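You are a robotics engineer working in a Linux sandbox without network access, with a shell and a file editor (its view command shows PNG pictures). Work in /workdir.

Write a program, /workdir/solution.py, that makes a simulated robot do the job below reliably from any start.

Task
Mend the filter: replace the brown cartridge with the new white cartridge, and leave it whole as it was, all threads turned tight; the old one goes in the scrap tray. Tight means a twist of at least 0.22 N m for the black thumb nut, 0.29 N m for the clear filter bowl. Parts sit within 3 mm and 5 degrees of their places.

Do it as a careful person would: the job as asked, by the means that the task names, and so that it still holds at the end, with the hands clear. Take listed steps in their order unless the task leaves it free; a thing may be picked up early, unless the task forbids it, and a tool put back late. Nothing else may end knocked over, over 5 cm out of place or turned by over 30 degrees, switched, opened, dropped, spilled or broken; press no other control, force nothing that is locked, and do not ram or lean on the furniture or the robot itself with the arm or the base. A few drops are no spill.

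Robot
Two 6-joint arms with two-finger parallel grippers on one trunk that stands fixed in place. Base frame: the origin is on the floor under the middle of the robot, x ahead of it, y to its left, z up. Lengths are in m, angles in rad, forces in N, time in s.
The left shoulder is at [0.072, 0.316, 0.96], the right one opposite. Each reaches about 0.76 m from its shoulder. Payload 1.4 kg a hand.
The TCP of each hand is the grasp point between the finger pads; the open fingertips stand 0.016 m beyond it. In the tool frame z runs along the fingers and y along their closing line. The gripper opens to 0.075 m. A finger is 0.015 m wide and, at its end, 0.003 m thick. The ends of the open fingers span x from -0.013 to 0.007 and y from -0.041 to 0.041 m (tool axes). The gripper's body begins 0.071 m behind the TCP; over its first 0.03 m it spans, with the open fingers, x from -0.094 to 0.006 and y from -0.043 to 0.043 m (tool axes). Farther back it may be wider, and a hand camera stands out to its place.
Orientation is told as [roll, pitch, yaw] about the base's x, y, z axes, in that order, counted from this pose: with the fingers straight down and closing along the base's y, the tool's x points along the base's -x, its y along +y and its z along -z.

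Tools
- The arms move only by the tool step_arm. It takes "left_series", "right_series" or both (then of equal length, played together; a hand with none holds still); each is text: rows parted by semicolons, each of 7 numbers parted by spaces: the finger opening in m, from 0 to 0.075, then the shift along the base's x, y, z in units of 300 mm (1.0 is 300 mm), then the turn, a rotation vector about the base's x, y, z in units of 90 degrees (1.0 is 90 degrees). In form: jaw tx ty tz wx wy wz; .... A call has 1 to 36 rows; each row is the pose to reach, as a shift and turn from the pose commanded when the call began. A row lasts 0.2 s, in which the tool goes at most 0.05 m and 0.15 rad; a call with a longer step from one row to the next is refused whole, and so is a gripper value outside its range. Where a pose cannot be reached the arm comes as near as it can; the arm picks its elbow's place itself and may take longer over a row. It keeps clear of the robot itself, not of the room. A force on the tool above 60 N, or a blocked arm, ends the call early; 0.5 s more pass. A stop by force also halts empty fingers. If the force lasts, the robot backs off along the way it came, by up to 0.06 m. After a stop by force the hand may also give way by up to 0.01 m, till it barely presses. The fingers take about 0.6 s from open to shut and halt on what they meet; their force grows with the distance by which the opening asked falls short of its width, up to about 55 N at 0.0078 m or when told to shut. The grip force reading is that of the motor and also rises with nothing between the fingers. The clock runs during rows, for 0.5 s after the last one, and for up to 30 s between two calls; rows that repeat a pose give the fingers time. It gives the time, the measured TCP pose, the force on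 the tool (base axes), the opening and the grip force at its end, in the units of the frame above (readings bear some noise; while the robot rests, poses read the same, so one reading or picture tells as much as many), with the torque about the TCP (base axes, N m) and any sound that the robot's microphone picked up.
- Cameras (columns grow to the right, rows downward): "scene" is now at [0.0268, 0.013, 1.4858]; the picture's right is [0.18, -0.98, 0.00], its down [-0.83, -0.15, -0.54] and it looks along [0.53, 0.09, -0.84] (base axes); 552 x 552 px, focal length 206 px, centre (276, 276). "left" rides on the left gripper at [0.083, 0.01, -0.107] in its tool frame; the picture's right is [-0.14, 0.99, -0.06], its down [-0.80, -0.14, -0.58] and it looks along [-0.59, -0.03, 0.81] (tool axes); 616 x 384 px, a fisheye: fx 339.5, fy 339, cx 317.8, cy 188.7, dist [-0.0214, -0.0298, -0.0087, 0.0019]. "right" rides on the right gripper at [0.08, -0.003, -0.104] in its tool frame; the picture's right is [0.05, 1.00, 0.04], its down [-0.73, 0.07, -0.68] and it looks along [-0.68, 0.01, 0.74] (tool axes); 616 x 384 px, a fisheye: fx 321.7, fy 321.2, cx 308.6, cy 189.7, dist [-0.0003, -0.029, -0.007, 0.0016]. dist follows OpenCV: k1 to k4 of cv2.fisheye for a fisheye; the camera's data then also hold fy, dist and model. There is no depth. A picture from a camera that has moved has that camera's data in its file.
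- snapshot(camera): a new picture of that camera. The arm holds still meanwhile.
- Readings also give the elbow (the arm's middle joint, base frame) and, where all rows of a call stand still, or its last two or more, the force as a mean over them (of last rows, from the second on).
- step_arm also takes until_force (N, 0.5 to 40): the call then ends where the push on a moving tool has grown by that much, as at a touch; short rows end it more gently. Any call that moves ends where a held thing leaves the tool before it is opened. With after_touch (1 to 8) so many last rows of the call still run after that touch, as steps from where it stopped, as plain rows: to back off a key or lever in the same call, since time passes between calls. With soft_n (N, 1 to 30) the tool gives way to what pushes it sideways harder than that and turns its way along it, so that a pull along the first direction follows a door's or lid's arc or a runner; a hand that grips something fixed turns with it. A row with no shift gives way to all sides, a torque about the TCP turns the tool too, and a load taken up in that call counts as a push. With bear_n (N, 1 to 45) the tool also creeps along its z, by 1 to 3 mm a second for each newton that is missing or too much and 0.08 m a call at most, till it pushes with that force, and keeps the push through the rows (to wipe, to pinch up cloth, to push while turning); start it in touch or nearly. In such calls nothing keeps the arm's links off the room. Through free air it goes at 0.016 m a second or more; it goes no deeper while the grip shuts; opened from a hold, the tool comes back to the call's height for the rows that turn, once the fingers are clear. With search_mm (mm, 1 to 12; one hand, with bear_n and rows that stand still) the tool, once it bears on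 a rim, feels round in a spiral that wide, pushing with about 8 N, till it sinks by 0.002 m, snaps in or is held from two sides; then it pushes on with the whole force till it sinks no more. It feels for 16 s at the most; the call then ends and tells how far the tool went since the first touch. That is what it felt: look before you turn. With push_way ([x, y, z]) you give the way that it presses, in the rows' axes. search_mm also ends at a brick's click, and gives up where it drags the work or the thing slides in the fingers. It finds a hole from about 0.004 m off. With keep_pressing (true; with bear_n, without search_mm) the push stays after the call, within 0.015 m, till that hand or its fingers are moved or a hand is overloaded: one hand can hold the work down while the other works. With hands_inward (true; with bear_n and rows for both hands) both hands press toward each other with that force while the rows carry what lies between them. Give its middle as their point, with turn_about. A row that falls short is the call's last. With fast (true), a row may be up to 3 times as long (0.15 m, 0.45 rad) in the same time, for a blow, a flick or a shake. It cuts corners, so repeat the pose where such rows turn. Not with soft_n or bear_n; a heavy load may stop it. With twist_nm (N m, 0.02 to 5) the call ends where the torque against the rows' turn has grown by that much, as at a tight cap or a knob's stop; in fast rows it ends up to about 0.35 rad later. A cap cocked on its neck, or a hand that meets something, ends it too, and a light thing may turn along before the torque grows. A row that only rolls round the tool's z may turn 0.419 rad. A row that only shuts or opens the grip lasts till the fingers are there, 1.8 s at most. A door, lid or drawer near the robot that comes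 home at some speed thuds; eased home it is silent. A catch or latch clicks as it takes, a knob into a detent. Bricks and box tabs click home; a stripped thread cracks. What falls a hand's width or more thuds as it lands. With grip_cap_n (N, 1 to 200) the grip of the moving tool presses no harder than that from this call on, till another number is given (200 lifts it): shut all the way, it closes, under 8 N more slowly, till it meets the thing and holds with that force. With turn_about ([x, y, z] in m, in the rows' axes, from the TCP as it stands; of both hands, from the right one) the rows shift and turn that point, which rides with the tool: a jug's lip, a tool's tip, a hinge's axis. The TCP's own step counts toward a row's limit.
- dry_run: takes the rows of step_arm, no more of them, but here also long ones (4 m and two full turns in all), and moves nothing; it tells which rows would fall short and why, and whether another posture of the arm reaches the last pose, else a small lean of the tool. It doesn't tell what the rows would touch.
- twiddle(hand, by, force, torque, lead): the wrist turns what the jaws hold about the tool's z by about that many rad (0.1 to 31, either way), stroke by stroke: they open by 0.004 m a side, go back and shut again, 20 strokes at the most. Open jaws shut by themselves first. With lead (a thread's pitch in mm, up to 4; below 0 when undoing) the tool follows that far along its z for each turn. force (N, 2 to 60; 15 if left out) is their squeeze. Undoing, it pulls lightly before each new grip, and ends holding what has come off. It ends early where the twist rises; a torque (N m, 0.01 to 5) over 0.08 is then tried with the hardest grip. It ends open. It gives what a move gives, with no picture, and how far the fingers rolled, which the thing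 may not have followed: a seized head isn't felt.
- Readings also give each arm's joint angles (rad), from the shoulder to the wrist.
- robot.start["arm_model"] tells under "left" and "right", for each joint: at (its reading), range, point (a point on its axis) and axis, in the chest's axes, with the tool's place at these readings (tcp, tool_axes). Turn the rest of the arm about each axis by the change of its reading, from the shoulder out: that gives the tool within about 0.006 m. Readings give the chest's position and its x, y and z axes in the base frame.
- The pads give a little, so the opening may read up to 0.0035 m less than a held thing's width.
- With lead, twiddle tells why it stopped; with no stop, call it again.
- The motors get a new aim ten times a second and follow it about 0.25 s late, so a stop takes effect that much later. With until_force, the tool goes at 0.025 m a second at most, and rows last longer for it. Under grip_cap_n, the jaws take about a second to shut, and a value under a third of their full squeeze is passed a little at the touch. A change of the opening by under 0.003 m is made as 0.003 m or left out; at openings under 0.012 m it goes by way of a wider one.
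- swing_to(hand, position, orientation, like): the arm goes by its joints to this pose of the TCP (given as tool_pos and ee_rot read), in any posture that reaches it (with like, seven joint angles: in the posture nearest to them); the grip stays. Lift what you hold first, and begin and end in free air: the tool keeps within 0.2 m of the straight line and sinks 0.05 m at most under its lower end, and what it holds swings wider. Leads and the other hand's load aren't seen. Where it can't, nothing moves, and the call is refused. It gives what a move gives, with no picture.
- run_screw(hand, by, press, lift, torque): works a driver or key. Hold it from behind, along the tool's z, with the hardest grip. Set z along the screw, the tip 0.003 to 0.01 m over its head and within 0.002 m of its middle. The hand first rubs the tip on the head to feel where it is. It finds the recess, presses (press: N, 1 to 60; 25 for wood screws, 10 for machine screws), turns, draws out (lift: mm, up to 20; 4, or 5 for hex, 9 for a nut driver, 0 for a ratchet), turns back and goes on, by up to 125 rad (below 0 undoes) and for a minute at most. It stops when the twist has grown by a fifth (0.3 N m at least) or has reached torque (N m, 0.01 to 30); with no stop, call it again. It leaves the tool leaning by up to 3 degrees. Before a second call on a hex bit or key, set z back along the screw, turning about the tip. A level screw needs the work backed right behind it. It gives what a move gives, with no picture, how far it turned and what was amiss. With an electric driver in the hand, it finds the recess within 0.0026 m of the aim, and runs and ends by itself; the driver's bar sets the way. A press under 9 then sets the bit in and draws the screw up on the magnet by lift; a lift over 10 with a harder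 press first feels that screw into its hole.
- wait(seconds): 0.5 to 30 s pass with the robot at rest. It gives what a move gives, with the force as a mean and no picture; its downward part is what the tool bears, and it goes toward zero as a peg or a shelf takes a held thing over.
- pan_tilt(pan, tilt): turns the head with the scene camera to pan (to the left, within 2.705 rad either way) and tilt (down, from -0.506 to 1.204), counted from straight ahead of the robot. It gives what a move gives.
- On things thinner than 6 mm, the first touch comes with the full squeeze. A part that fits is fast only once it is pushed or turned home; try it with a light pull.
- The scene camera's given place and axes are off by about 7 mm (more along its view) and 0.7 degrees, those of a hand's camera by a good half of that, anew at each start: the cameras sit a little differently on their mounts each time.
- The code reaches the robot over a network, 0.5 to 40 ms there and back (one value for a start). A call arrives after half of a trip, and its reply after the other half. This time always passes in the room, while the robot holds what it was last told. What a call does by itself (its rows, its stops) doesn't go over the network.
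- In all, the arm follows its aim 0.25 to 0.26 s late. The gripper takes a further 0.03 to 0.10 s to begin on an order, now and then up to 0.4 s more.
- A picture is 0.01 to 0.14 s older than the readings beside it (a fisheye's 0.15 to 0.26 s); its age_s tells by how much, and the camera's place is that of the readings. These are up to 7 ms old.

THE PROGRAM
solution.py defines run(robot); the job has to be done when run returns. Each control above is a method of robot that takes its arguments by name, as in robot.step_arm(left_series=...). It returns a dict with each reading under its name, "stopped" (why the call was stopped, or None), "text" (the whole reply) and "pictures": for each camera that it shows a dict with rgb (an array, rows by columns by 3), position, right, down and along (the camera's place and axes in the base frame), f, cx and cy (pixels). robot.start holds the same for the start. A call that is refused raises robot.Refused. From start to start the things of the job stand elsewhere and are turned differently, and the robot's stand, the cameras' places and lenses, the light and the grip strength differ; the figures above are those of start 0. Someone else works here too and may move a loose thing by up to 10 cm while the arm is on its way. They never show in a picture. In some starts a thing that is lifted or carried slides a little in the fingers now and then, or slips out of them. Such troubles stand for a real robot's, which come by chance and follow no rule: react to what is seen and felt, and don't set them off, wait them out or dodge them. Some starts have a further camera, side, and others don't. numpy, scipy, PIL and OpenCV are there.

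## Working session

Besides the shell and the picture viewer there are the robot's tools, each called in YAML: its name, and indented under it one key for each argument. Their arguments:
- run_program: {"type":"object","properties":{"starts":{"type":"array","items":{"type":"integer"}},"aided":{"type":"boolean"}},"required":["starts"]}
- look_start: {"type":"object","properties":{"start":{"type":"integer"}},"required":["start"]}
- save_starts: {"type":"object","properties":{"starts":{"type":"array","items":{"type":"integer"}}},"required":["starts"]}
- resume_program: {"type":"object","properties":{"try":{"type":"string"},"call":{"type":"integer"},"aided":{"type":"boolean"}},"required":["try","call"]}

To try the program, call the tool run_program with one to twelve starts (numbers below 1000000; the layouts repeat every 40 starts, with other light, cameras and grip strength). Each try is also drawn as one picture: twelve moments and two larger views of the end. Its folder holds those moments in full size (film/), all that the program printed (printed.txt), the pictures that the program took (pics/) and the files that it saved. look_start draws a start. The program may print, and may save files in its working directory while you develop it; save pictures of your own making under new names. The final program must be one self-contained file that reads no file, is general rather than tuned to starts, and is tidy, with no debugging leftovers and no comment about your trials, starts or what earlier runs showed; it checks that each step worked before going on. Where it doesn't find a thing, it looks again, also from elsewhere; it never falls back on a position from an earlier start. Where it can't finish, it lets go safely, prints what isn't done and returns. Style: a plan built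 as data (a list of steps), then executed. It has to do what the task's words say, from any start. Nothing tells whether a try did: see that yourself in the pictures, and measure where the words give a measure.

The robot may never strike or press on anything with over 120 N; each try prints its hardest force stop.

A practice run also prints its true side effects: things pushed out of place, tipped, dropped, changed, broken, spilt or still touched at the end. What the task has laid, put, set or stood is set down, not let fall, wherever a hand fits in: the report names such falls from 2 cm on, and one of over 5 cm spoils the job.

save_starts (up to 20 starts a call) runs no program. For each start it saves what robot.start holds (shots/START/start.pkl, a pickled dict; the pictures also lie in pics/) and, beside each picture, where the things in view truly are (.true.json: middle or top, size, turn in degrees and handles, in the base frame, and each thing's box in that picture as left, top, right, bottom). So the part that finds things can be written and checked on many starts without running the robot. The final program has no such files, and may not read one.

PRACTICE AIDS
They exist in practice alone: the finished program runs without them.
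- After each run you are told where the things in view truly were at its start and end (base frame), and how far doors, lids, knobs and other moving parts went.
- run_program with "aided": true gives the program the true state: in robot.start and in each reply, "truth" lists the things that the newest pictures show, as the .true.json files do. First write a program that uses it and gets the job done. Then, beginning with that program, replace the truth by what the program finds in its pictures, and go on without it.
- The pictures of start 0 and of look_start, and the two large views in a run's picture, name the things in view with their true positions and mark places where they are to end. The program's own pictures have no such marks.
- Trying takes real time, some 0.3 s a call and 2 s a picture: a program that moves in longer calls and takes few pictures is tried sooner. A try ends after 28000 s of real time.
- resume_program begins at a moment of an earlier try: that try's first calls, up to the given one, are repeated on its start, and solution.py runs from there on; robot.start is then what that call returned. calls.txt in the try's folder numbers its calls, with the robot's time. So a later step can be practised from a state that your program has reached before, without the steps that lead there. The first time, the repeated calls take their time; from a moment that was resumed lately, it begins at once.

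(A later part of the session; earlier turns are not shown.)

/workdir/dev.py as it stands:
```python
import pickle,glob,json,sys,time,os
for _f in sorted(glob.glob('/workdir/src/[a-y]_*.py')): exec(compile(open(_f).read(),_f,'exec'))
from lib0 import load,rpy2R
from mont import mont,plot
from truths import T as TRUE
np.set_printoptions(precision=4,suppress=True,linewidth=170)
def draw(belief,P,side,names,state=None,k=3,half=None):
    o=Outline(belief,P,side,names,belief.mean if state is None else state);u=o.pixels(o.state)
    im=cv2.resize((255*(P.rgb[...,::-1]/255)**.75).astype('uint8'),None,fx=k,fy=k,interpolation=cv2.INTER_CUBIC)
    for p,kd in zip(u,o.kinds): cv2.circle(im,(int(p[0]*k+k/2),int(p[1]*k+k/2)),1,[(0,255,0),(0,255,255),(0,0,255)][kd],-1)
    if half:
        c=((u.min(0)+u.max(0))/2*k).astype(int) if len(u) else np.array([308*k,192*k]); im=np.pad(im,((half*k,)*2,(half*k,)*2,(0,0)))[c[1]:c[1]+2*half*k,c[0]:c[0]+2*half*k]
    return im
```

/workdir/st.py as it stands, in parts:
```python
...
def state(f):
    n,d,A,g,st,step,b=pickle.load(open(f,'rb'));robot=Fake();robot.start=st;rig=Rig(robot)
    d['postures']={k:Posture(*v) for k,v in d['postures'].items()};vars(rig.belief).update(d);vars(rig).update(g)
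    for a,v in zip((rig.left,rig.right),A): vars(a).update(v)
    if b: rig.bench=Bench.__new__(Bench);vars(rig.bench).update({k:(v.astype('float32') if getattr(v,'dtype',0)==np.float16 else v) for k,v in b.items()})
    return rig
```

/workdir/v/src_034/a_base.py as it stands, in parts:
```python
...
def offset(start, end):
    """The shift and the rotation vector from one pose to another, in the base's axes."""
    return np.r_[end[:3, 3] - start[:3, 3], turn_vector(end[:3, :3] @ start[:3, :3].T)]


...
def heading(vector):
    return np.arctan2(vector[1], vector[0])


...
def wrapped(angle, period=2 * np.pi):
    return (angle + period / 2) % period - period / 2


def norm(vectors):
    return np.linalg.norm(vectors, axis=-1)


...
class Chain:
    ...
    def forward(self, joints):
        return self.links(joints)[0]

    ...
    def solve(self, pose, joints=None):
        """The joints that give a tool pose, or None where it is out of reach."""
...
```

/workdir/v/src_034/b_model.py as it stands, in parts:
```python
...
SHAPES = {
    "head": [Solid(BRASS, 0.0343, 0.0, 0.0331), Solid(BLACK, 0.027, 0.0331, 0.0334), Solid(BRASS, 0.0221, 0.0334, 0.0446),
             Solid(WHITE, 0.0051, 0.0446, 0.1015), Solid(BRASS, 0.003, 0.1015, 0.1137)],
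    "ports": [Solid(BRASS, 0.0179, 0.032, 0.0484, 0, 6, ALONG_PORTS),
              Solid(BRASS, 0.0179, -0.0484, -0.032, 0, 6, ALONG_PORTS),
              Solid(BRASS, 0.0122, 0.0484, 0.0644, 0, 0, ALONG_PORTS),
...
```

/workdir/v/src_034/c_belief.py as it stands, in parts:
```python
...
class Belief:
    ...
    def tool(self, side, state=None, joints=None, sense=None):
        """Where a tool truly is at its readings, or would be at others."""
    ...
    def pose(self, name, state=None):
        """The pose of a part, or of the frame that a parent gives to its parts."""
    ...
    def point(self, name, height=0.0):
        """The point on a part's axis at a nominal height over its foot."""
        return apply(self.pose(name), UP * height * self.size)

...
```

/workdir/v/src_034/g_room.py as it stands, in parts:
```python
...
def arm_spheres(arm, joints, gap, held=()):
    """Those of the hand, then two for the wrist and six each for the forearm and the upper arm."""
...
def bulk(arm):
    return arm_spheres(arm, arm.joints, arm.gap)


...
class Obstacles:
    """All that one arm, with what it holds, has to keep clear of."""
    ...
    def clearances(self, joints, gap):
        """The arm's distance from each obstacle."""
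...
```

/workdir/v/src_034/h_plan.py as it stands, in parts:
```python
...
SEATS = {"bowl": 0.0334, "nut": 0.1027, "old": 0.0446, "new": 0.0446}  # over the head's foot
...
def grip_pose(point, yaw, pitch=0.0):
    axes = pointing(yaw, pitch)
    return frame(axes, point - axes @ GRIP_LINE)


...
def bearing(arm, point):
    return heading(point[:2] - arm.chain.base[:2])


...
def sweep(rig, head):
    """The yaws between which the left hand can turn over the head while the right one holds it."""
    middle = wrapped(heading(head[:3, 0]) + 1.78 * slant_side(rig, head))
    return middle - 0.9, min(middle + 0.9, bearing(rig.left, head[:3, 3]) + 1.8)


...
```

```bash
cd /workdir && cat src/l_steps.py src/m_run.py src/z_run.py src/e_arm.py
```

```text
# --------------------------------------------------------------------------
# The steps of the job
# --------------------------------------------------------------------------

def survey(rig):
    belief = rig.belief
    for arm in (rig.left, rig.right):
        rig.play(arm, np.linspace(arm.joints, PARKED, 15)[1:])
    picture = take_overview(rig)
    rig.bench = Bench(picture, belief.table)
    caps = cap_places(picture, belief.table + 0.067, rig.bench.from_mat < 0.1)
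    if not caps:
        raise Trouble("the white cartridge is not to be seen")
    belief.put("new", "table", [*caps[0], MAT_TOP, 0, 0, 0], ROUGHLY)
    belief.put("head", "table", [*rig.bench.filter_places[0], 0, 0, 0, 0], ROUGHLY)
    belief.put("old", "head", [0, 0, SEATS["old"], 0, 0, 0], NUDGED / 6)
    for name in THREADS:
        belief.put(name, "head", [0, 0, SEATS[name] + 0.0005, 0, 0, 0], RAISED / 2)


def look_closer(rig):
    study(rig, rig.left)
    locate_tray(rig, rig.left)


def stands_at(belief, goal, shift, angle):
    way = offset(belief.pose("head"), goal)
    return belief.parents["head"] == "table" and norm(way[:2]) < shift and norm(way[3:]) < angle


def move_filter(rig, goal):
    if not stands_at(rig.belief, goal, 0.005, 0.05):
        shift_part(rig, rig.left, "head", goal)
    if not stands_at(rig.belief, goal, 0.012, 0.1):
        raise Trouble("the filter has come down beside its place")


def bring_filter(rig):
    arm = rig.left
    if rig.station is None or rig.bench.bare(rig.station[:3, 3]) < 0.03:
        rig.station = choose_station(rig)
        if arm.part:
            lay_down(rig, arm)
    recover(rig, arm, "head")
    if not arm.part:
        rig.belief.name_ports(heading(rig.station[:3, 0]))
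    move_filter(rig, rig.station)
    study(rig, arm)


def return_filter(rig):
    recover(rig, rig.left, "head")
    move_filter(rig, rig.belief.home if rig.belief.has_home else rig.station)


def before_port(rig, distance):
    return backed(port_pose(rig, rig.belief.pose("head")), distance)


def grip_port(rig):
    belief, arm = rig.belief, rig.right
    arm.jaw = PORT_OPENING
    rig.reach(arm, before_port(rig, 0.03), 0.003, 0.015)
    check(rig, arm, "head")
    rig.reach(arm, before_port(rig, 0.025), 0.0015)
    for outward in (0.0, 0.003, 0.006):  # a fingertip may catch the port's hexagon
        rig.glide(arm, shifted(before_port(rig, 0.0), outward * belief.pose("head")[:3, 0]), 0.006, rest=3)
        rig.set_jaw(arm, 0.0)
        rig.relax(arm)
        if not holds_port(rig):
            rig.set_jaw(arm, PORT_OPENING)
        belief.loosen("head", NUDGED)
        check(rig, arm, "head")
        if holds_port(rig):
            return
    rig.lost.add("head")
    raise Trouble("the port is not between the fingers")


def hold_head(rig):
    belief, arm = rig.belief, rig.right
    if holds_port(rig):
        way = offset(arm.pose, before_port(rig, 0.0))
        if norm(way[:3]) < 0.008 and norm(way[3:]) < 0.17:
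            return
        let_go_of_head(rig)
    if belief.parents["nut"] == "head" and not stands_at(belief, rig.station, 0.03, 0.3):
        clear_hands(rig)
        bring_filter(rig)
    if not rig.left.part:
        park(rig, rig.left)
    if arm.pictures < 4 or "head" in rig.lost:
        study(rig, arm)
    travel(rig, arm, before_port(rig, 0.08))
    check(rig, arm, "head")
    if norm(offset(arm.pose, before_port(rig, 0.08))[:3]) > 0.025:
        raise Trouble("the filter has moved")
    grip_port(rig)


def let_go_of_head(rig):
    release(rig, rig.right, PORT_OPENING)
    rig.belief.loosen("head", NUDGED)
    check(rig, rig.right, "head")
    rig.glide(rig.right, backed(rig.right.pose, 0.03))


def clear_hands(rig):
    if holds_port(rig):
        let_go_of_head(rig)
    for arm in (rig.left, rig.right):
        if arm.part:
            lay_down(rig, arm)
        park(rig, arm)


def take_off(rig, name):
    belief, arm = rig.belief, rig.left
    recover(rig, arm, "head")
    recover(rig, arm, name)
    if belief.parents[name] == "head":
        hold_head(rig)
        unscrew(rig, name)
    spot = choose_parking(rig, arm, name)
    if arm.part or norm(belief.point(name) - spot) > 0.025:
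        shift_part(rig, arm, name, frame(EYE, spot))


def in_tray(rig):
    return rig.belief.parents["old"] == "table" and look_up(rig.bench.from_tray, rig.belief.middle("old")) < -0.015


def scrap_cartridge(rig):
    belief, arm = rig.belief, rig.left
    recover(rig, arm, "head")
    locate_tray(rig, arm)
    if "old" in rig.lost and not arm.part:
        find(rig, arm, "old")
    if not in_tray(rig):
        recover(rig, arm, "old")
        goal = frame(EYE, [*rig.bench.tray, belief.table + TRAY_FLOOR])
        take(rig, arm, "old", goal)
        set_down(rig, arm, "old", goal, bring_over(rig, arm, "old", goal, TRAY_RIM + 0.01))
        locate_tray(rig, arm)
    if not in_tray(rig):
        raise Trouble("the brown cartridge is not in the scrap tray")


def feel_down_rod(rig, arm, height, yaw):
    """Let the white cartridge down to a height, trying a little to each side where it sticks."""
    belief = rig.belief
    for count in range(9):
        aside = 0.001 * np.sqrt(3 * count) * level(2.4 * count)
        if count:
            over = on_head(belief, height_over_head(belief, "new") + 0.006)
            rig.glide(arm, carrying(arm, "new", shifted(over, aside), yaw), 0.005)
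        rig.glide(arm, carrying(arm, "new", shifted(on_head(belief, height), aside), yaw), 0.005, rest=2)
        if height_over_head(belief, "new") < height + 0.004:
            return
    raise Trouble("the white cartridge sticks on the rod")


def fitting_arm(rig):
    """An arm that reaches the white cartridge and the head; the other one passes the cartridge on if need be."""
    belief = rig.belief
    arm = min(rig.left, rig.right, key=lambda each: (not each.part, stretch(each, belief.point("new"))))
    park(rig, rig.other(arm))
    recover(rig, arm, "new")
    if stretch(arm, belief.point("head")) > FAR:
        if arm.part or stretch(rig.other(arm), belief.point("new")) > FAR:
            shift_part(rig, arm, "new", frame(EYE, choose_parking(rig, arm, "new")))
        park(rig, arm)
        arm = rig.other(arm)
    return arm


def fit_cartridge(rig):
    belief, arm = rig.belief, fitting_arm(rig)
    recover(rig, arm, "head")
    if belief.parents["new"] != "head":
        goal = on_head(belief, SEATS["new"])
        take_for_fitting(rig, arm, "new", goal)
        yaw = bring_over(rig, arm, "new", goal, lift_needed(belief, "new", goal[:3, 3]) + 0.005)
        face(rig, rig.other(arm), belief.point("head", 0.1), ROD_VIEW)
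        check_grip(rig, arm, "new")
        check(rig, rig.other(arm), "head")
        centre_over_head(rig, arm, "new", ROD_TIP + 0.008, yaw, 0.0018)
        for height in (ROD_TIP - 0.009, ROD_TIP - 0.022, SEATS["new"] + 0.006):
            feel_down_rod(rig, arm, height, yaw)
        lower(rig, arm, "new", on_head(belief, SEATS["new"]), yaw)
        belief.put("new", "head", [0, 0, SEATS["new"], 0, 0, 0], NUDGED / 3)
        belief.loosen("head", NUDGED / 3)
        release(rig, arm, GRIPS["new"].opening)
    check_from_both_sides(rig, arm, "head", "new")


def screw_on(rig, name):
    belief, arm = rig.belief, rig.left
    recover(rig, arm, "head")
    hold_head(rig)
    recover(rig, arm, name)
    if belief.parents[name] == "head":
        straddle(rig, arm, name, sweep(rig, belief.pose("head"))[1])
    else:
        start_thread(rig, name)
    run_down(rig, name)
    if not looks_seated(rig, name):
        unscrew(rig, name)
        raise Trouble(f"the {TITLES[name]} has not run down its thread")
    tighten(rig, name)
    release(rig, arm, GRIPS[name].opening)
    if not looks_seated(rig, name):
        raise Trouble(f"the {TITLES[name]} stands off its seat")


Step = namedtuple("Step", "title action arguments", defaults=((),))

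HANDS_AWAY = Step("take the hands away", clear_hands)
PLAN = [
    Step("look over the table", survey),
    Step("take a closer look at the filter and the scrap tray", look_closer),
    Step("stand the filter where both hands reach it", bring_filter),
    Step("hold the filter's head", hold_head),
    Step("unscrew the bowl and set it aside", take_off, ("bowl",)),
    Step("unscrew the thumb nut and set it aside", take_off, ("nut",)),
    Step("let go of the head", clear_hands),
    Step("put the brown cartridge in the scrap tray", scrap_cartridge),
    Step("put the white cartridge on the rod", fit_cartridge),
    Step("hold the head again", hold_head),
    Step("screw the thumb nut on tight", screw_on, ("nut",)),
    Step("screw the bowl on tight", screw_on, ("bowl",)),
    Step("let go of the mended filter", clear_hands),
    Step("stand the filter back in its place", return_filter),
    HANDS_AWAY,
]


# --------------------------------------------------------------------------
# Carrying out the plan
# --------------------------------------------------------------------------

TRIES = 6


def take_stock(rig):
    """After a trouble: see what the hands still hold, and get them clear of the work."""
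    rig.call("wait", seconds=1.0)
    name = rig.left.part
    if name in THREADS and holds(rig.left, name) and may_have_caught(rig.belief, name):
        comes_off(rig, name)
    for arm in (rig.left, rig.right):
        name = arm.part
        if name and holds(arm, name):
            lift(rig, arm, name)
            rig.belief.loosen(name, 2 * SLID)
            rig.lost = rig.lost - {name} | set(missing(rig, arm, name))
        elif name:
            lose(rig, name)
            release(rig, arm, GRIPS[name].opening)
        elif not is_parked(arm) and not (arm is rig.right and holds_port(rig)):
            release(rig, arm, max(arm.gap + 0.012, PORT_OPENING))


def attempt(rig, step):
    """Every step picks up from wherever a trouble has left it."""
    rig.left.shunned, rig.right.shunned = [], []
    for count in range(TRIES):
        try:
            if count:
                take_stock(rig)
            step.action(rig, *step.arguments)
            return True
        except (Trouble, ValueError, IndexError, cv2.error) as trouble:
            print(f"Trying to {step.title}: {trouble}")
            for arm in (rig.left, rig.right):
                arm.shunned.append(arm.joints)
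    return False


def give_up(rig, undone):
    attempt(rig, HANDS_AWAY)
    print("Not done:", "; ".join(step.title for step in undone if step is not HANDS_AWAY) or HANDS_AWAY.title)


def run(robot):
    rig = Rig(robot)
    for index, step in enumerate(PLAN):
        if not attempt(rig, step):
            give_up(rig, PLAN[index:])
            return
    print("The filter is mended.")
# --------------------------------------------------------------------------
# Moving the soft arms
# --------------------------------------------------------------------------

TRAIL = np.array([0.0055, 0.018, 0.014, 0.010, 0.011, 0.0115])  # friction keeps a joint so far behind its aim
STIFFNESS = np.array([80.0, 80.0, 80.0, 10.0, 10.0, 10.0])
NEGLIGIBLE = np.array([0.0015, 0.0015, 0.002, 0.002, 0.003, 0.005])
SLUGGISH = np.array([0.0, 0.0, 0.0, 0.5, 0.5, 0.5])  # the wrist follows later, by so much of a row
MOST_ROWS = 36
HARDEST = 200  # a cap on the grip that leaves it its whole force
ROW_UNITS = np.repeat([0.3, np.pi / 2], 3)
NO_LOAD = np.zeros(6)
PULL = np.r_[UP, 0, 0, 0]  # a load of one newton upward


class Arm:
    """One arm: its readings, what it was last told, and the aims that take it along a path."""

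    def __init__(self, start, side, belief):
        self.side, self.belief, self.chain = side, belief, belief.chains[side]
        self.joints = np.array(start[f"{side}_joint angles"])[JOINTS]
        self.sense, self.bias, self.trail = np.zeros(6), np.zeros(6), TRAIL.copy()
        self.read(start)
        self.aim, self.jaw = self.joints, self.gap
        self.burden, self.pictures = NO_LOAD, 0
        self.shunned = []  # postures in which the present step has met trouble
        belief.mounts[side] = inverse(self.chain.forward(self.joints)) @ Picture(start["pictures"][side]).pose

    def read(self, reply):
        rotation = Rotation.from_euler("xyz", reply[f"{self.side}_ee_rot"]).as_matrix() @ FINGERS_DOWN
        joints = np.array(reply[f"{self.side}_joint angles"])[JOINTS]
        weights = np.repeat([4.0, 1.0], 3)  # of the pose's readings against the joints'
        error = weights * offset(self.chain.forward(joints), frame(rotation, reply[f"{self.side}_tool_pos"]))
        slope = weights[:, None] * self.chain.jacobian(joints)
        self.pass_through(joints + np.linalg.solve(slope.T @ slope + np.eye(6), slope.T @ error))
        self.gap = float(np.clip(reply[f"{self.side}_finger_gap"], 0, OPEN))
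        self.belief.moved(self.side, Posture(self.joints, self.sense, self.gap))

    def pass_through(self, joints):
        self.sense = np.clip(self.sense + (joints - self.joints) / 0.003, -1, 1)
        self.joints = joints

    @property
    def pose(self):
        return self.belief.tool(self.side)

    @property
    def spread(self):
        """How wide the fingers are, or are about to be."""
        return max(self.gap, self.jaw)

    @property
    def part(self):
        """The part in this hand, or None."""
        return next(iter(self.belief.borne_by(self.side)), None)

    @property
    def tip(self):
        """The foot of that part, or else the TCP, in the tool's axes."""
        return apply(inverse(self.pose), self.belief.point(self.part)) if self.part else np.zeros(3)

    def solve(self, pose, near=None):
        """The readings at which the tool would truly be at a pose, or None."""
        joints = self.chain.solve(pose, near)
        for _ in range(2):
            if joints is not None:
                sense = np.clip(self.sense + (joints - self.joints) / 0.003, -1, 1)
                error = inverse(self.belief.tool(self.side, None, joints, sense)) @ self.chain.forward(joints)
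                joints = self.chain.solve(pose @ error, joints)
        return joints

    def stretch_to(self, pose, near=None):
        """The same, with the tool tipped outward about its tip where the arm is at the end of its reach."""
        tip = apply(pose, self.tip)
        for angle in np.arange(0, 0.16, 0.015):
            joints = self.solve(spun(pose, tip, angle, unit(np.cross(tip - self.chain.base, UP))), near)
            if joints is not None and joints[3] < self.chain.high[3] - 0.04:
                return joints
        raise Trouble(f"the {self.side} hand cannot reach {np.round(tip, 3)}")

    def path(self, poses):
        path = [self.joints]
        for pose in poses:
            path.append(self.stretch_to(pose, path[-1]))
        return path[1:]

    def give(self, joints, load):
        """How far the joints give while the tool exerts a force and a torque."""
        return self.chain.jacobian(joints).T @ load / STIFFNESS

    def aims(self, path, load=NO_LOAD):
        """Aims that lead the joints along a path, against their friction and a load."""
        aims, at = [], self.joints
        for joints, following in zip(path, path[1:] + path[-1:]):
            driven = np.abs(joints - at) > NEGLIGIBLE
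            lead = self.bias + driven * np.sign(joints - at) * self.trail + SLUGGISH * (following - joints)
            aims.append(joints + lead + self.give(joints, load + self.burden))
            at = np.where(driven, joints, at)
        return aims

    def learn(self, sense):
        """Take from a move through free air how far the joints trail, and what a load adds."""
        surprise = self.aim - self.joints - self.bias - sense * self.trail - self.give(self.joints, self.burden)
        if self.burden.any():
            per_newton = self.give(self.joints, PULL) * np.abs(sense)
            more = 0.7 * surprise @ per_newton / (per_newton @ per_newton + 1e-5)
            self.burden = PULL * np.clip(self.burden[2] + more, 2, 14)
            surprise = surprise - more * per_newton
        surprise = np.clip(surprise, -0.01, 0.01) * np.abs(sense)
        self.bias += 0.25 * surprise
        self.trail = np.clip(self.trail + 0.15 * surprise * sense, 0.4 * TRAIL, 1.8 * TRAIL)


class Rig:
    """The robot with both arms; every reply updates their readings."""

    def __init__(self, robot):
        self.robot = robot
        self.belief = Belief({side: Chain(robot.start, side) for side in ("left", "right")})
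        self.left, self.right = (Arm(robot.start, side, self.belief) for side in ("left", "right"))
        self.reply = robot.start
        self.bench = self.station = None
        self.lost, self.overviews = {"head", "new"}, 0

    def other(self, arm):
        return self.right if arm is self.left else self.left

    def call(self, control, **arguments):
        try:
            self.reply = getattr(self.robot, control)(**arguments)
        except self.robot.Refused as refusal:
            raise Trouble(f"{control} was refused: {refusal}") from refusal
        self.left.read(self.reply)
        self.right.read(self.reply)
        return self.reply

    def play(self, arm, aims, jaws=None, **options):
        """Give an arm its aims and finger openings, cut into rows that are short enough."""
        aims = np.clip(aims, arm.chain.low + 0.01, arm.chain.high - 0.01)
        poses, rows = [arm.chain.forward(aim) for aim in (arm.aim, *aims)], []
        for start, end, jaw in zip(poses, poses[1:], jaws or [arm.jaw] * len(aims)):
            way = offset(start, end) / (3 if options.get("fast") else 1)
            count = int(max(norm(way[:3]) / 0.048, norm(way[3:]) / 0.147)) + 1
            rows += [(jaw, between(start, end, (k + 1) / count)) for k in range(count)]
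        arm.jaw = rows[-1][0]
        self.send(arm, poses[0], rows, options)
        arm.aim = aims[-1]

    def send(self, arm, start, rows, options, second_chance=True):
        series = ";".join(" ".join(f"{value:.6f}" for value in (jaw, *offset(start, pose) / ROW_UNITS))
                          for jaw, pose in rows[:MOST_ROWS])
        reply = self.call("step_arm", **{f"{arm.side}_series": series}, **options)
        short = re.search(r"out of reach.*?row (\d+)", reply["text"])
        if reply["stopped"]:
            self.halt(arm)
            raise Trouble(reply["stopped"])
        if short:
            self.halt(arm)
            if not second_chance:
                raise Trouble(f"the {arm.side} arm has fallen short")
            self.send(arm, arm.chain.forward(arm.aim), rows[int(short[1]) - 1:], options, False)
        elif rows[MOST_ROWS:]:
            self.send(arm, rows[MOST_ROWS - 1][1], rows[MOST_ROWS:], options)

    def halt(self, arm):
        """Tell an arm to be where it is, so that its aim is known again."""
        position, orientation, like = (self.reply[f"{arm.side}_{reading}"]
                                       for reading in ("tool_pos", "ee_rot", "joint angles"))
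        arm.aim = arm.joints
        self.call("swing_to", hand=arm.side, position=position, orientation=orientation, like=like)

    def follow(self, arm, path, load=NO_LOAD, rest=0):
        """Take an arm along a path of joint readings; tell which way each joint was driven last."""
        aims = arm.aims(path, load)
        for joints in path[:-1]:
            arm.pass_through(joints)
        self.play(arm, aims + aims[-1:] * rest)
        return np.round((aims[-1] - path[-1] - arm.bias - arm.give(path[-1], load + arm.burden)) / arm.trail)

    def glide(self, arm, pose, stride=0.03, load=NO_LOAD, rest=0):
        """Take a tool straight to a pose, so far in each row."""
        start = arm.pose
        way = offset(start, pose)
        count = int(max(norm(way[:3]) / stride, norm(way[3:]) / 0.12)) + 1
        return self.follow(arm, arm.path([between(start, pose, (k + 1) / count) for k in range(count)]), load, rest)

    def reach(self, arm, pose, within=0.004, stride=0.03):
        """Go through free air to a pose, come to rest, and correct what friction has left."""
        for count in range(6):
            arm.learn(self.glide(arm, pose, stride, rest=3))
            miss = norm((apply(pose, arm.tip) - apply(arm.pose, arm.tip)) * [1, 1, 0.4])
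            if miss < within + 0.00015 * count:
                return
            if count > 1 and miss > within + 0.007:
                raise Trouble(f"something is in the {arm.side} hand's way")

    def relax(self, arm, load=NO_LOAD):
        """Have an arm that touches something exert no more than a load."""
        self.follow(arm, [arm.joints], load)

    def set_jaw(self, arm, gap, force=HARDEST):
        self.play(arm, [arm.aim], [min(gap, OPEN)], grip_cap_n=force)
```

```bash
cd /workdir && ./tb.sh runs/034_start24 | cut -c1-400 | head -30; cat st.py; cat lk.sh; cat tb.sh
```

```text
== runs/034_start24 real time 295.
#65 t122   TEXT None ['left hand: row 4 (row 4: the arm would meet the other arm; short by 0.005 m and 0.017 rad)']
#67 t123   TEXT None ['left hand: row 1 (row 1: the arm would meet the other arm; short by 0.006 m and 0.0 rad)']
#68 t124 ('the left arm has fallen short') send<send<play<follow<glide<reach<straddle<unscrew<take_off
#75 t133   TEXT None ['left hand: row 4 (row 4: the arm would meet the other arm; short by 0.005 m and 0.0 rad)']
#77 t134   TEXT None ['left hand: row 1 (row 1: the arm would meet the other arm; short by 0.006 m and 0.0 rad)']
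#78 t135 ('the left arm has fallen short') send<send<play<follow<glide<reach<straddle<unscrew<take_off
#85 t144   TEXT None ['left hand: row 4 (row 4: the arm would meet the other arm; short by 0.006 m and 0.017 rad)']
#87 t146   TEXT None ['left hand: row 1 (row 1: the arm would meet the other arm; short by 0.006 m and 0.017 rad)']
#88 t146 ('the left arm has fallen short') send<send<play<follow<glide<reach<straddle<unscrew<take_off
#95 t155   TEXT None ['left hand: row 4 (row 4: the arm would meet the other arm; short by 0.006 m and 0.017 rad)']
#97 t156   TEXT None ['left hand: row 1 (row 1: the arm would meet the other arm; short by 0.006 m and 0.017 rad)']
#98 t157 ('the left arm has fallen short') send<send<play<follow<glide<reach<straddle<unscrew<take_off
from dev import *
import dev
class Fake:
    class Refused(Exception): pass
def state(f):
    n,d,A,g,st,step,b=pickle.load(open(f,'rb'));robot=Fake();robot.start=st;rig=Rig(robot)
    d['postures']={k:Posture(*v) for k,v in d['postures'].items()};vars(rig.belief).update(d);vars(rig).update(g)
    for a,v in zip((rig.left,rig.right),A): vars(a).update(v)
    if b: rig.bench=Bench.__new__(Bench);vars(rig.bench).update({k:(v.astype('float32') if getattr(v,'dtype',0)==np.float16 else v) for k,v in b.items()})
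    return rig
# lk.sh RUN a b [pattern] [width]
awk -v a=$2 -v b=$3 '/^#/{n=substr($1,2)+0; if(n>=a&&n<=b)print}' runs/$1/out.txt | grep -- "${4:-look}" | sed 's/  */ /g; s/ | .*//; s/\[ /[/g; s/ look//' | cut -c1-${5:-150}
# tb.sh RUN...: troubles only
for r in "$@"; do echo "== $r $(tail -1 $r/out.txt | cut -c1-14)"; grep "TROUBLE\|TEXT\|GAVE\|Error" $r/out.txt | sed "s/ out of reach, approached as far as the arm can//; s/TROUBLE Trouble//; s/ ||.*//; s/; the commanded pose.*//" | cut -c1-150 | awk '{k=$0; sub(/^#[0-9]+ t[0-9]+/,"",k); if(k!=p)print; p=k}' | head -12; done
```

```bash
cd /workdir && ls runs/034_start24 | head -80; grep -n "other arm" runs/03*/out.txt runs/02[4-9]*/out.txt | cut -c1-260 | head -30
```

```text
calls.txt
film
film.png
fit0007.jpg
fit0009.jpg
fit0011.jpg
fit0013.jpg
fit0017.jpg
fit0019.jpg
fit0026.jpg
fit0028.jpg
fit0039.jpg
fit0041.jpg
fit0043.jpg
fit0045.jpg
fit0048.jpg
fit0050.jpg
fit0052.jpg
fit0054.jpg
fit0056.jpg
fit0062.jpg
fit0064.jpg
fit0074.jpg
fit0084.jpg
fit0094.jpg
fit0104.jpg
fit0114.jpg
fit0124.jpg
log.pkl
out.txt
pics
printed.txt
s0.pkl
s1.pkl
s2.pkl
s3.pkl
s4.pkl
solution.py
x108.pkl
x118.pkl
x68.pkl
x78.pkl
x88.pkl
x98.pkl
runs/034_start24/out.txt:30:#65 t122   TEXT None ['left hand out of reach, approached as far as the arm can: row 4 (row 4: the arm would meet the other arm; short by 0.005 m and 0.017 rad)']
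runs/034_start24/out.txt:31:#67 t123   TEXT None ['left hand out of reach, approached as far as the arm can: row 1 (row 1: the arm would meet the other arm; short by 0.006 m and 0.0 rad)']
runs/034_start24/out.txt:36:#75 t133   TEXT None ['left hand out of reach, approached as far as the arm can: row 4 (row 4: the arm would meet the other arm; short by 0.005 m and 0.0 rad)']
runs/034_start24/out.txt:37:#77 t134   TEXT None ['left hand out of reach, approached as far as the arm can: row 1 (row 1: the arm would meet the other arm; short by 0.006 m and 0.0 rad)']
runs/034_start24/out.txt:42:#85 t144   TEXT None ['left hand out of reach, approached as far as the arm can: row 4 (row 4: the arm would meet the other arm; short by 0.006 m and 0.017 rad)']
runs/034_start24/out.txt:43:#87 t146   TEXT None ['left hand out of reach, approached as far as the arm can: row 1 (row 1: the arm would meet the other arm; short by 0.006 m and 0.017 rad)']
runs/034_start24/out.txt:48:#95 t155   TEXT None ['left hand out of reach, approached as far as the arm can: row 4 (row 4: the arm would meet the other arm; short by 0.006 m and 0.017 rad)']
runs/034_start24/out.txt:49:#97 t156   TEXT None ['left hand out of reach, approached as far as the arm can: row 1 (row 1: the arm would meet the other arm; short by 0.006 m and 0.017 rad)']
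runs/034_start24/out.txt:54:#105 t165   TEXT None ['left hand out of reach, approached as far as the arm can: row 4 (row 4: the arm would meet the other arm; short by 0.006 m and 0.017 rad)']
runs/034_start24/out.txt:55:#107 t167   TEXT None ['left hand out of reach, approached as far as the arm can: row 1 (row 1: the arm would meet the other arm; short by 0.008 m and 0.017 rad)']
runs/034_start24/out.txt:60:#115 t177   TEXT None ['left hand out of reach, approached as far as the arm can: row 4 (row 4: the arm would meet the other arm; short by 0.006 m and 0.017 rad)']
runs/034_start24/out.txt:61:#117 t178   TEXT None ['left hand out of reach, approached as far as the arm can: row 1 (row 1: the arm would meet the other arm; short by 0.007 m and 0.017 rad)']
runs/034_start24/out.txt:65:#121 t182   TEXT None ['right hand out of reach, approached as far as the arm can: row 3 (row 3: the arm would meet the other arm; short by 0.015 m and 0.017 rad)']
runs/025_start0/out.txt:96:#153 t328   TEXT None ['left hand out of reach, approached as far as the arm can: row 5 (row 5: the arm would meet the other arm; short by 0.011 m and 0.105 rad)']
runs/025_start0/out.txt:98:#155 t332   TEXT None ['left hand out of reach, approached as far as the arm can: row 8 (row 8: the arm would meet the other arm; short by 0.007 m and 0.07 rad)']
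runs/025_start0/out.txt:125:#193 t385   TEXT None ['left hand out of reach, approached as far as the arm can: row 4 (row 4: the arm would meet the other arm; short by 0.016 m and 0.087 rad)']
runs/025_start0/out.txt:127:#195 t389   TEXT None ['left hand out of reach, approached as far as the arm can: row 3 (row 3: the arm would meet the other arm; short by 0.006 m and 0.035 rad)']
runs/025_start0/out.txt:129:#197 t392   TEXT None ['left hand out of reach, approached as far as the arm can: row 2 (row 2: the arm would meet the other arm; short by 0.009 m and 0.052 rad)']
runs/025_start0/out.txt:132:#202 t399   TEXT None ['left hand out of reach, approached as far as the arm can: row 1 (row 1: the arm would meet the other arm; short by 0.039 m and 0.14 rad)']
runs/025_start0/out.txt:135:#207 t408   TEXT None ['left hand out of reach, approached as far as the arm can: row 7 (row 7: the arm would meet the other arm; short by 0.007 m and 0.07 rad)']
runs/025_start14/out.txt:104:#163 t348   TEXT None ['right hand out of reach, approached as far as the arm can: row 2 (row 2: the arm would meet the other arm; short by 0.008 m and 0.0 rad)']
runs/025_start31/out.txt:155:#327 t597   TEXT None ['left hand out of reach, approached as far as the arm can: row 9 (row 9: the arm would meet the other arm; short by 0.042 m and 0.105 rad)']
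```

```bash
cd /workdir && ls runs/034_start24/film; cat > t14.py <<'E'
from st import *
import glob,sys
np.set_printoptions(precision=3,suppress=True,linewidth=200)
for f in sorted(glob.glob('runs/03[0-4]_start*/s4.pkl')+glob.glob('runs/03[0-4]_start*/s10.pkl')):
    try: rig=state(f)
    except Exception as e: print(f,e); continue
    b=rig.belief; head=b.pose('head'); first,last=sweep(rig,head)
    ob=Obstacles(rig,rig.left,list(SHAPES))
    out=[]
    for yaw in np.linspace(first-0.2,last+0.2,12):
        j=rig.left.solve(grip_pose(b.point('head',SEATS['bowl']+0.078),yaw))
        out.append(np.nan if j is None else 1000*ob.clearances(j,0.072)[6])
    print(f[5:], head[:2,3], 'lag %.2f'%wrapped(heading(head[:3,0])-bearing(rig.right,head[:3,3])),'%.2f %.2f'%(first,last), np.round(out).tolist())
E
python t14.py
```

```text
00_0s.png
01_9s.png
02_36s.png
03_48s.png
04_69s.png
05_85s.png
06_104s.png
07_120s.png
08_141s.png
09_157s.png
10_184s.png
11_198s.png
030_start0/s10.pkl [0.415 0.299] lag 2.11 0.47 1.80 [-5.0, 1.0, 10.0, 22.0, 35.0, 42.0, 39.0, 36.0, 34.0, 34.0, 34.0, 27.0]
030_start0/s4.pkl [0.393 0.303] lag 2.00 0.38 1.81 [1.0, 8.0, 18.0, 29.0, 36.0, 41.0, 37.0, 35.0, 34.0, 34.0, 30.0, 23.0]
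030_start2/s10.pkl [0.443 0.208] lag 1.82 0.06 1.56 [2.0, 10.0, 17.0, 25.0, 32.0, 35.0, 31.0, 29.0, 28.0, 30.0, 25.0, 17.0]
030_start2/s4.pkl [0.442 0.209] lag 1.80 0.05 1.57 [5.0, 13.0, 20.0, 28.0, 35.0, 36.0, 33.0, 31.0, 31.0, 30.0, 23.0, 16.0]
030_start21/s10.pkl [0.363 0.158] lag -2.04 -0.18 1.36 [7.0, 19.0, 28.0, 34.0, 33.0, 33.0, 34.0, 37.0, 41.0, 41.0, 34.0, 24.0]
030_start21/s4.pkl [0.356 0.16 ] lag -2.06 -0.18 1.36 [6.0, 17.0, 27.0, 32.0, 32.0, 31.0, 32.0, 34.0, 39.0, 41.0, 33.0, 25.0]
030_start37/s4.pkl [0.436 0.037] lag -1.75 -0.14 1.19 [18.0, 22.0, 27.0, 31.0, 31.0, 30.0, 30.0, 32.0, 35.0, 39.0, 43.0, 39.0]
030_start7/s4.pkl [0.435 0.102] lag -2.03 -0.33 1.31 [-1.0, 11.0, 26.0, 33.0, 33.0, 32.0, 34.0, 37.0, 42.0, 37.0, 29.0, 21.0]
031_start10/s10.pkl [0.442 0.204] lag 1.81 0.05 1.55 [2.0, 10.0, 18.0, 27.0, 35.0, 32.0, 28.0, 27.0, 27.0, 28.0, 28.0, 21.0]
031_start10/s4.pkl [0.451 0.194] lag 1.81 0.04 1.54 [5.0, 13.0, 21.0, 29.0, 37.0, 32.0, 29.0, 29.0, 31.0, 33.0, 26.0, 18.0]
031_start11/s10.pkl [0.436 0.186] lag 1.77 0.00 1.51 [7.0, 14.0, 22.0, 30.0, 38.0, 36.0, 32.0, 30.0, 29.0, 30.0, 30.0, 26.0]
031_start11/s4.pkl [0.406 0.21 ] lag 1.78 0.07 1.55 [9.0, 17.0, 25.0, 33.0, 40.0, 36.0, 32.0, 30.0, 30.0, 31.0, 31.0, 26.0]
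031_start12/s10.pkl [0.418 0.292] lag 2.07 0.42 1.78 [-14.0, -7.0, 4.0, 17.0, 31.0, 37.0, 31.0, 28.0, 28.0, 28.0, 30.0, 29.0]
031_start12/s4.pkl [0.423 0.29 ] lag 2.03 0.37 1.77 [-9.0, -1.0, 11.0, 24.0, 35.0, 36.0, 31.0, 28.0, 27.0, 28.0, 30.0, 27.0]
031_start37/s4.pkl [0.437 0.039] lag -1.76 -0.15 1.19 [16.0, 19.0, 24.0, 28.0, 29.0, 28.0, 28.0, 29.0, 32.0, 36.0, 41.0, 36.0]
031_start7/s10.pkl [0.429 0.106] lag -2.01 -0.30 1.32 [2.0, 15.0, 27.0, 34.0, 33.0, 33.0, 34.0, 38.0, 42.0, 38.0, 30.0, 22.0]
031_start7/s4.pkl [0.434 0.101] lag -2.02 -0.32 1.31 [1.0, 13.0, 27.0, 34.0, 33.0, 32.0, 34.0, 38.0, 43.0, 37.0, 29.0, 21.0]
031_start9/s10.pkl [0.443 0.224] lag 1.85 0.11 1.60 [2.0, 9.0, 16.0, 24.0, 31.0, 38.0, 34.0, 32.0, 32.0, 30.0, 23.0, 15.0]
031_start9/s4.pkl [0.444 0.224] lag 1.80 0.06 1.60 [2.0, 9.0, 17.0, 24.0, 32.0, 39.0, 36.0, 34.0, 33.0, 26.0, 18.0, 11.0]
034_start13/s10.pkl [0.32  0.331] lag -2.05 0.01 1.81 [5.0, 19.0, 30.0, 37.0, 37.0, 37.0, 40.0, 44.0, 40.0, 31.0, 20.0, 6.0]
034_start13/s4.pkl [0.32 0.33] lag -2.03 0.03 1.83 [6.0, 20.0, 30.0, 37.0, 39.0, 39.0, 41.0, 46.0, 40.0, 32.0, 23.0, 9.0]
034_start15/s10.pkl [0.407 0.191] lag -1.98 -0.15 1.50 [3.0, 16.0, 28.0, 32.0, 30.0, 30.0, 32.0, 36.0, 41.0, 37.0, 29.0, 18.0]
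034_start15/s4.pkl [0.406 0.189] lag -2.01 -0.17 1.49 [3.0, 16.0, 28.0, 33.0, 31.0, 31.0, 33.0, 37.0, 42.0, 37.0, 29.0, 16.0]
034_start16/s10.pkl [0.294 0.305] lag -2.01 0.07 1.82 [7.0, 22.0, 30.0, 37.0, 35.0, 36.0, 38.0, 42.0, 42.0, 33.0, 16.0, 2.0]
034_start16/s4.pkl [0.296 0.303] lag -2.02 0.06 1.81 [8.0, 22.0, 31.0, 37.0, 35.0, 35.0, 38.0, 42.0, 42.0, 32.0, 15.0, 2.0]
034_start17/s10.pkl [0.416 0.29 ] lag 2.07 0.42 1.77 [-6.0, 0.0, 10.0, 22.0, 32.0, 38.0, 36.0, 33.0, 32.0, 32.0, 33.0, 27.0]
034_start17/s4.pkl [0.415 0.291] lag 2.04 0.39 1.77 [-2.0, 5.0, 15.0, 25.0, 32.0, 39.0, 36.0, 34.0, 32.0, 33.0, 31.0, 24.0]
034_start18/s10.pkl [0.459 0.21 ] lag 1.79 0.02 1.58 [-1.0, 7.0, 16.0, 24.0, 31.0, 36.0, 32.0, 30.0, 30.0, 33.0, 26.0, 18.0]
034_start18/s4.pkl [0.451 0.188] lag 1.77 -0.01 1.52 [0.0, 8.0, 17.0, 25.0, 32.0, 35.0, 31.0, 29.0, 29.0, 32.0, 26.0, 18.0]
034_start19/s10.pkl [0.479 0.194] lag 1.81 0.00 1.55 [6.0, 14.0, 21.0, 29.0, 37.0, 38.0, 34.0, 32.0, 32.0, 34.0, 29.0, 21.0]
034_start19/s4.pkl [0.476 0.201] lag 1.78 -0.02 1.57 [6.0, 14.0, 22.0, 30.0, 37.0, 37.0, 33.0, 32.0, 34.0, 31.0, 23.0, 15.0]
034_start20/s10.pkl [0.44  0.209] lag 1.82 0.07 1.56 [6.0, 13.0, 21.0, 29.0, 30.0, 36.0, 32.0, 29.0, 28.0, 29.0, 29.0, 26.0]
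034_start20/s4.pkl [0.441 0.21 ] lag 1.81 0.05 1.57 [6.0, 14.0, 22.0, 27.0, 30.0, 36.0, 32.0, 30.0, 29.0, 31.0, 29.0, 24.0]
034_start22/s10.pkl [0.375 0.254] lag -2.01 -0.07 1.65 [5.0, 18.0, 28.0, 32.0, 30.0, 30.0, 33.0, 37.0, 40.0, 31.0, 23.0, 13.0]
034_start22/s4.pkl [0.371 0.254] lag -2.02 -0.08 1.65 [3.0, 17.0, 28.0, 32.0, 30.0, 30.0, 33.0, 37.0, 40.0, 32.0, 24.0, 12.0]
034_start24/s4.pkl [0.442 0.272] lag 2.05 0.35 1.73 [-2.0, 2.0, 11.0, 23.0, 34.0, 40.0, 36.0, 34.0, 32.0, 33.0, 26.0, 19.0]
034_start37/s10.pkl [0.429 0.052] lag -1.77 -0.13 1.21 [17.0, 21.0, 26.0, 29.0, 30.0, 28.0, 28.0, 30.0, 33.0, 37.0, 42.0, 38.0]
034_start37/s4.pkl [0.432 0.049] lag -1.79 -0.16 1.21 [16.0, 20.0, 24.0, 29.0, 30.0, 28.0, 28.0, 30.0, 33.0, 37.0, 41.0, 37.0]
```

View /workdir/runs/034_start24/film/09_157s.png

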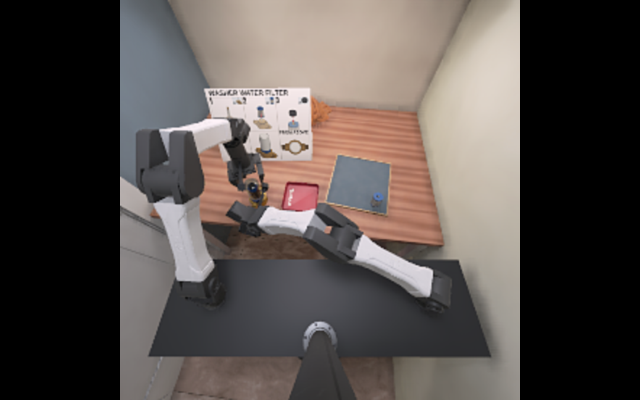

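```bash
cd /workdir && cat > t14.py <<'E'
from st import *
import glob,sys
np.set_printoptions(precision=3,suppress=True,linewidth=200)
for f in ['runs/%s/s4.pkl'%s for s in '034_start24 031_start12 034_start17 030_start0 034_start18 034_start19 031_start7 034_start16'.split()]+['runs/031_start12/s10.pkl']:
    rig=state(f)
    b=rig.belief; head=b.pose('head'); first,last=sweep(rig,head)
    out=[]
    for yaw in (first,first+0.2,last):
        j=rig.left.solve(grip_pose(b.point('head',SEATS['bowl']+0.078),yaw))
        A=arm_spheres(rig.left,j,0.072);B=bulk(rig.right)
        D=norm(A[:,None,:3]-B[:,:3])-A[:,3:]-B[:,3]
        i,k=np.unravel_index(D.argmin(),D.shape); out.append((round(1000*D.min()),int(i),int(k)))
    print(f[5:], out, b.mounts['left'][:3,3], b.mounts['right'][:3,3], offset(rig.left.chain.forward(j),b.tool('left',None,j)), offset(rig.right.chain.forward(rig.right.joints),rig.right.pose))
print(len(A))
E
python t14.py
```

```text
034_start24/s4.pkl [(4, 32, 34), (16, 32, 34), (27, 3, 32)] [ 0.078  0.012 -0.105] [ 0.08  -0.012 -0.106] [0.001 0.006 0.002 0.035 0.002 0.004] [-0.012  0.015  0.009  0.045 -0.052  0.013]
031_start12/s4.pkl [(1, 32, 34), (16, 32, 34), (29, 0, 14)] [ 0.082  0.005 -0.103] [ 0.085 -0.005 -0.107] [-0.007  0.005  0.     0.032  0.018 -0.051] [-0.     0.003 -0.004 -0.003 -0.018  0.026]
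034_start17/s4.pkl [(7, 32, 34), (21, 32, 34), (33, 3, 32)] [ 0.081  0.008 -0.103] [ 0.086 -0.006 -0.105] [-0.002 -0.002  0.002 -0.009  0.005 -0.016] [ 0.     0.007  0.    -0.04  -0.061  0.102]
030_start0/s4.pkl [(10, 32, 34), (23, 32, 34), (32, 3, 32)] [ 0.082  0.009 -0.107] [ 0.081 -0.003 -0.104] [ 0.009  0.002  0.004  0.008 -0.042 -0.041] [-0.    -0.    -0.003 -0.005 -0.02   0.043]
034_start18/s4.pkl [(9, 14, 32), (19, 14, 32), (27, 5, 32)] [ 0.077  0.01  -0.103] [ 0.089 -0.01  -0.11 ] [-0.012 -0.    -0.002  0.049  0.013 -0.098] [-0.005 -0.009 -0.008 -0.026  0.006 -0.032]
034_start19/s4.pkl [(15, 12, 32), (23, 12, 32), (24, 3, 32)] [ 0.076  0.011 -0.104] [ 0.087 -0.007 -0.108] [ 0.005  0.002  0.001 -0.001 -0.012  0.009] [ 0.007 -0.01  -0.01   0.035  0.048 -0.065]
031_start7/s4.pkl [(14, 17, 34), (28, 12, 31), (29, 3, 32)] [ 0.081  0.001 -0.106] [ 0.084 -0.004 -0.108] [ 0.006 -0.003  0.    -0.013 -0.021  0.002] [ 0.013  0.002  0.006  0.016 -0.061 -0.006]
034_start16/s4.pkl [(22, 12, 32), (31, 12, 31), (16, 32, 34)] [ 0.085  0.005 -0.104] [ 0.08  -0.002 -0.107] [-0.01   0.001 -0.003  0.011  0.044  0.008] [ 0.005 -0.013 -0.019 -0.063  0.016  0.034]
031_start12/s10.pkl [(-4, 32, 34), (10, 32, 34), (29, 0, 14)] [ 0.082  0.005 -0.103] [ 0.085 -0.005 -0.107] [-0.009  0.004 -0.004  0.034  0.023 -0.057] [-0.008  0.006 -0.007 -0.003 -0.016  0.047]
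47
```

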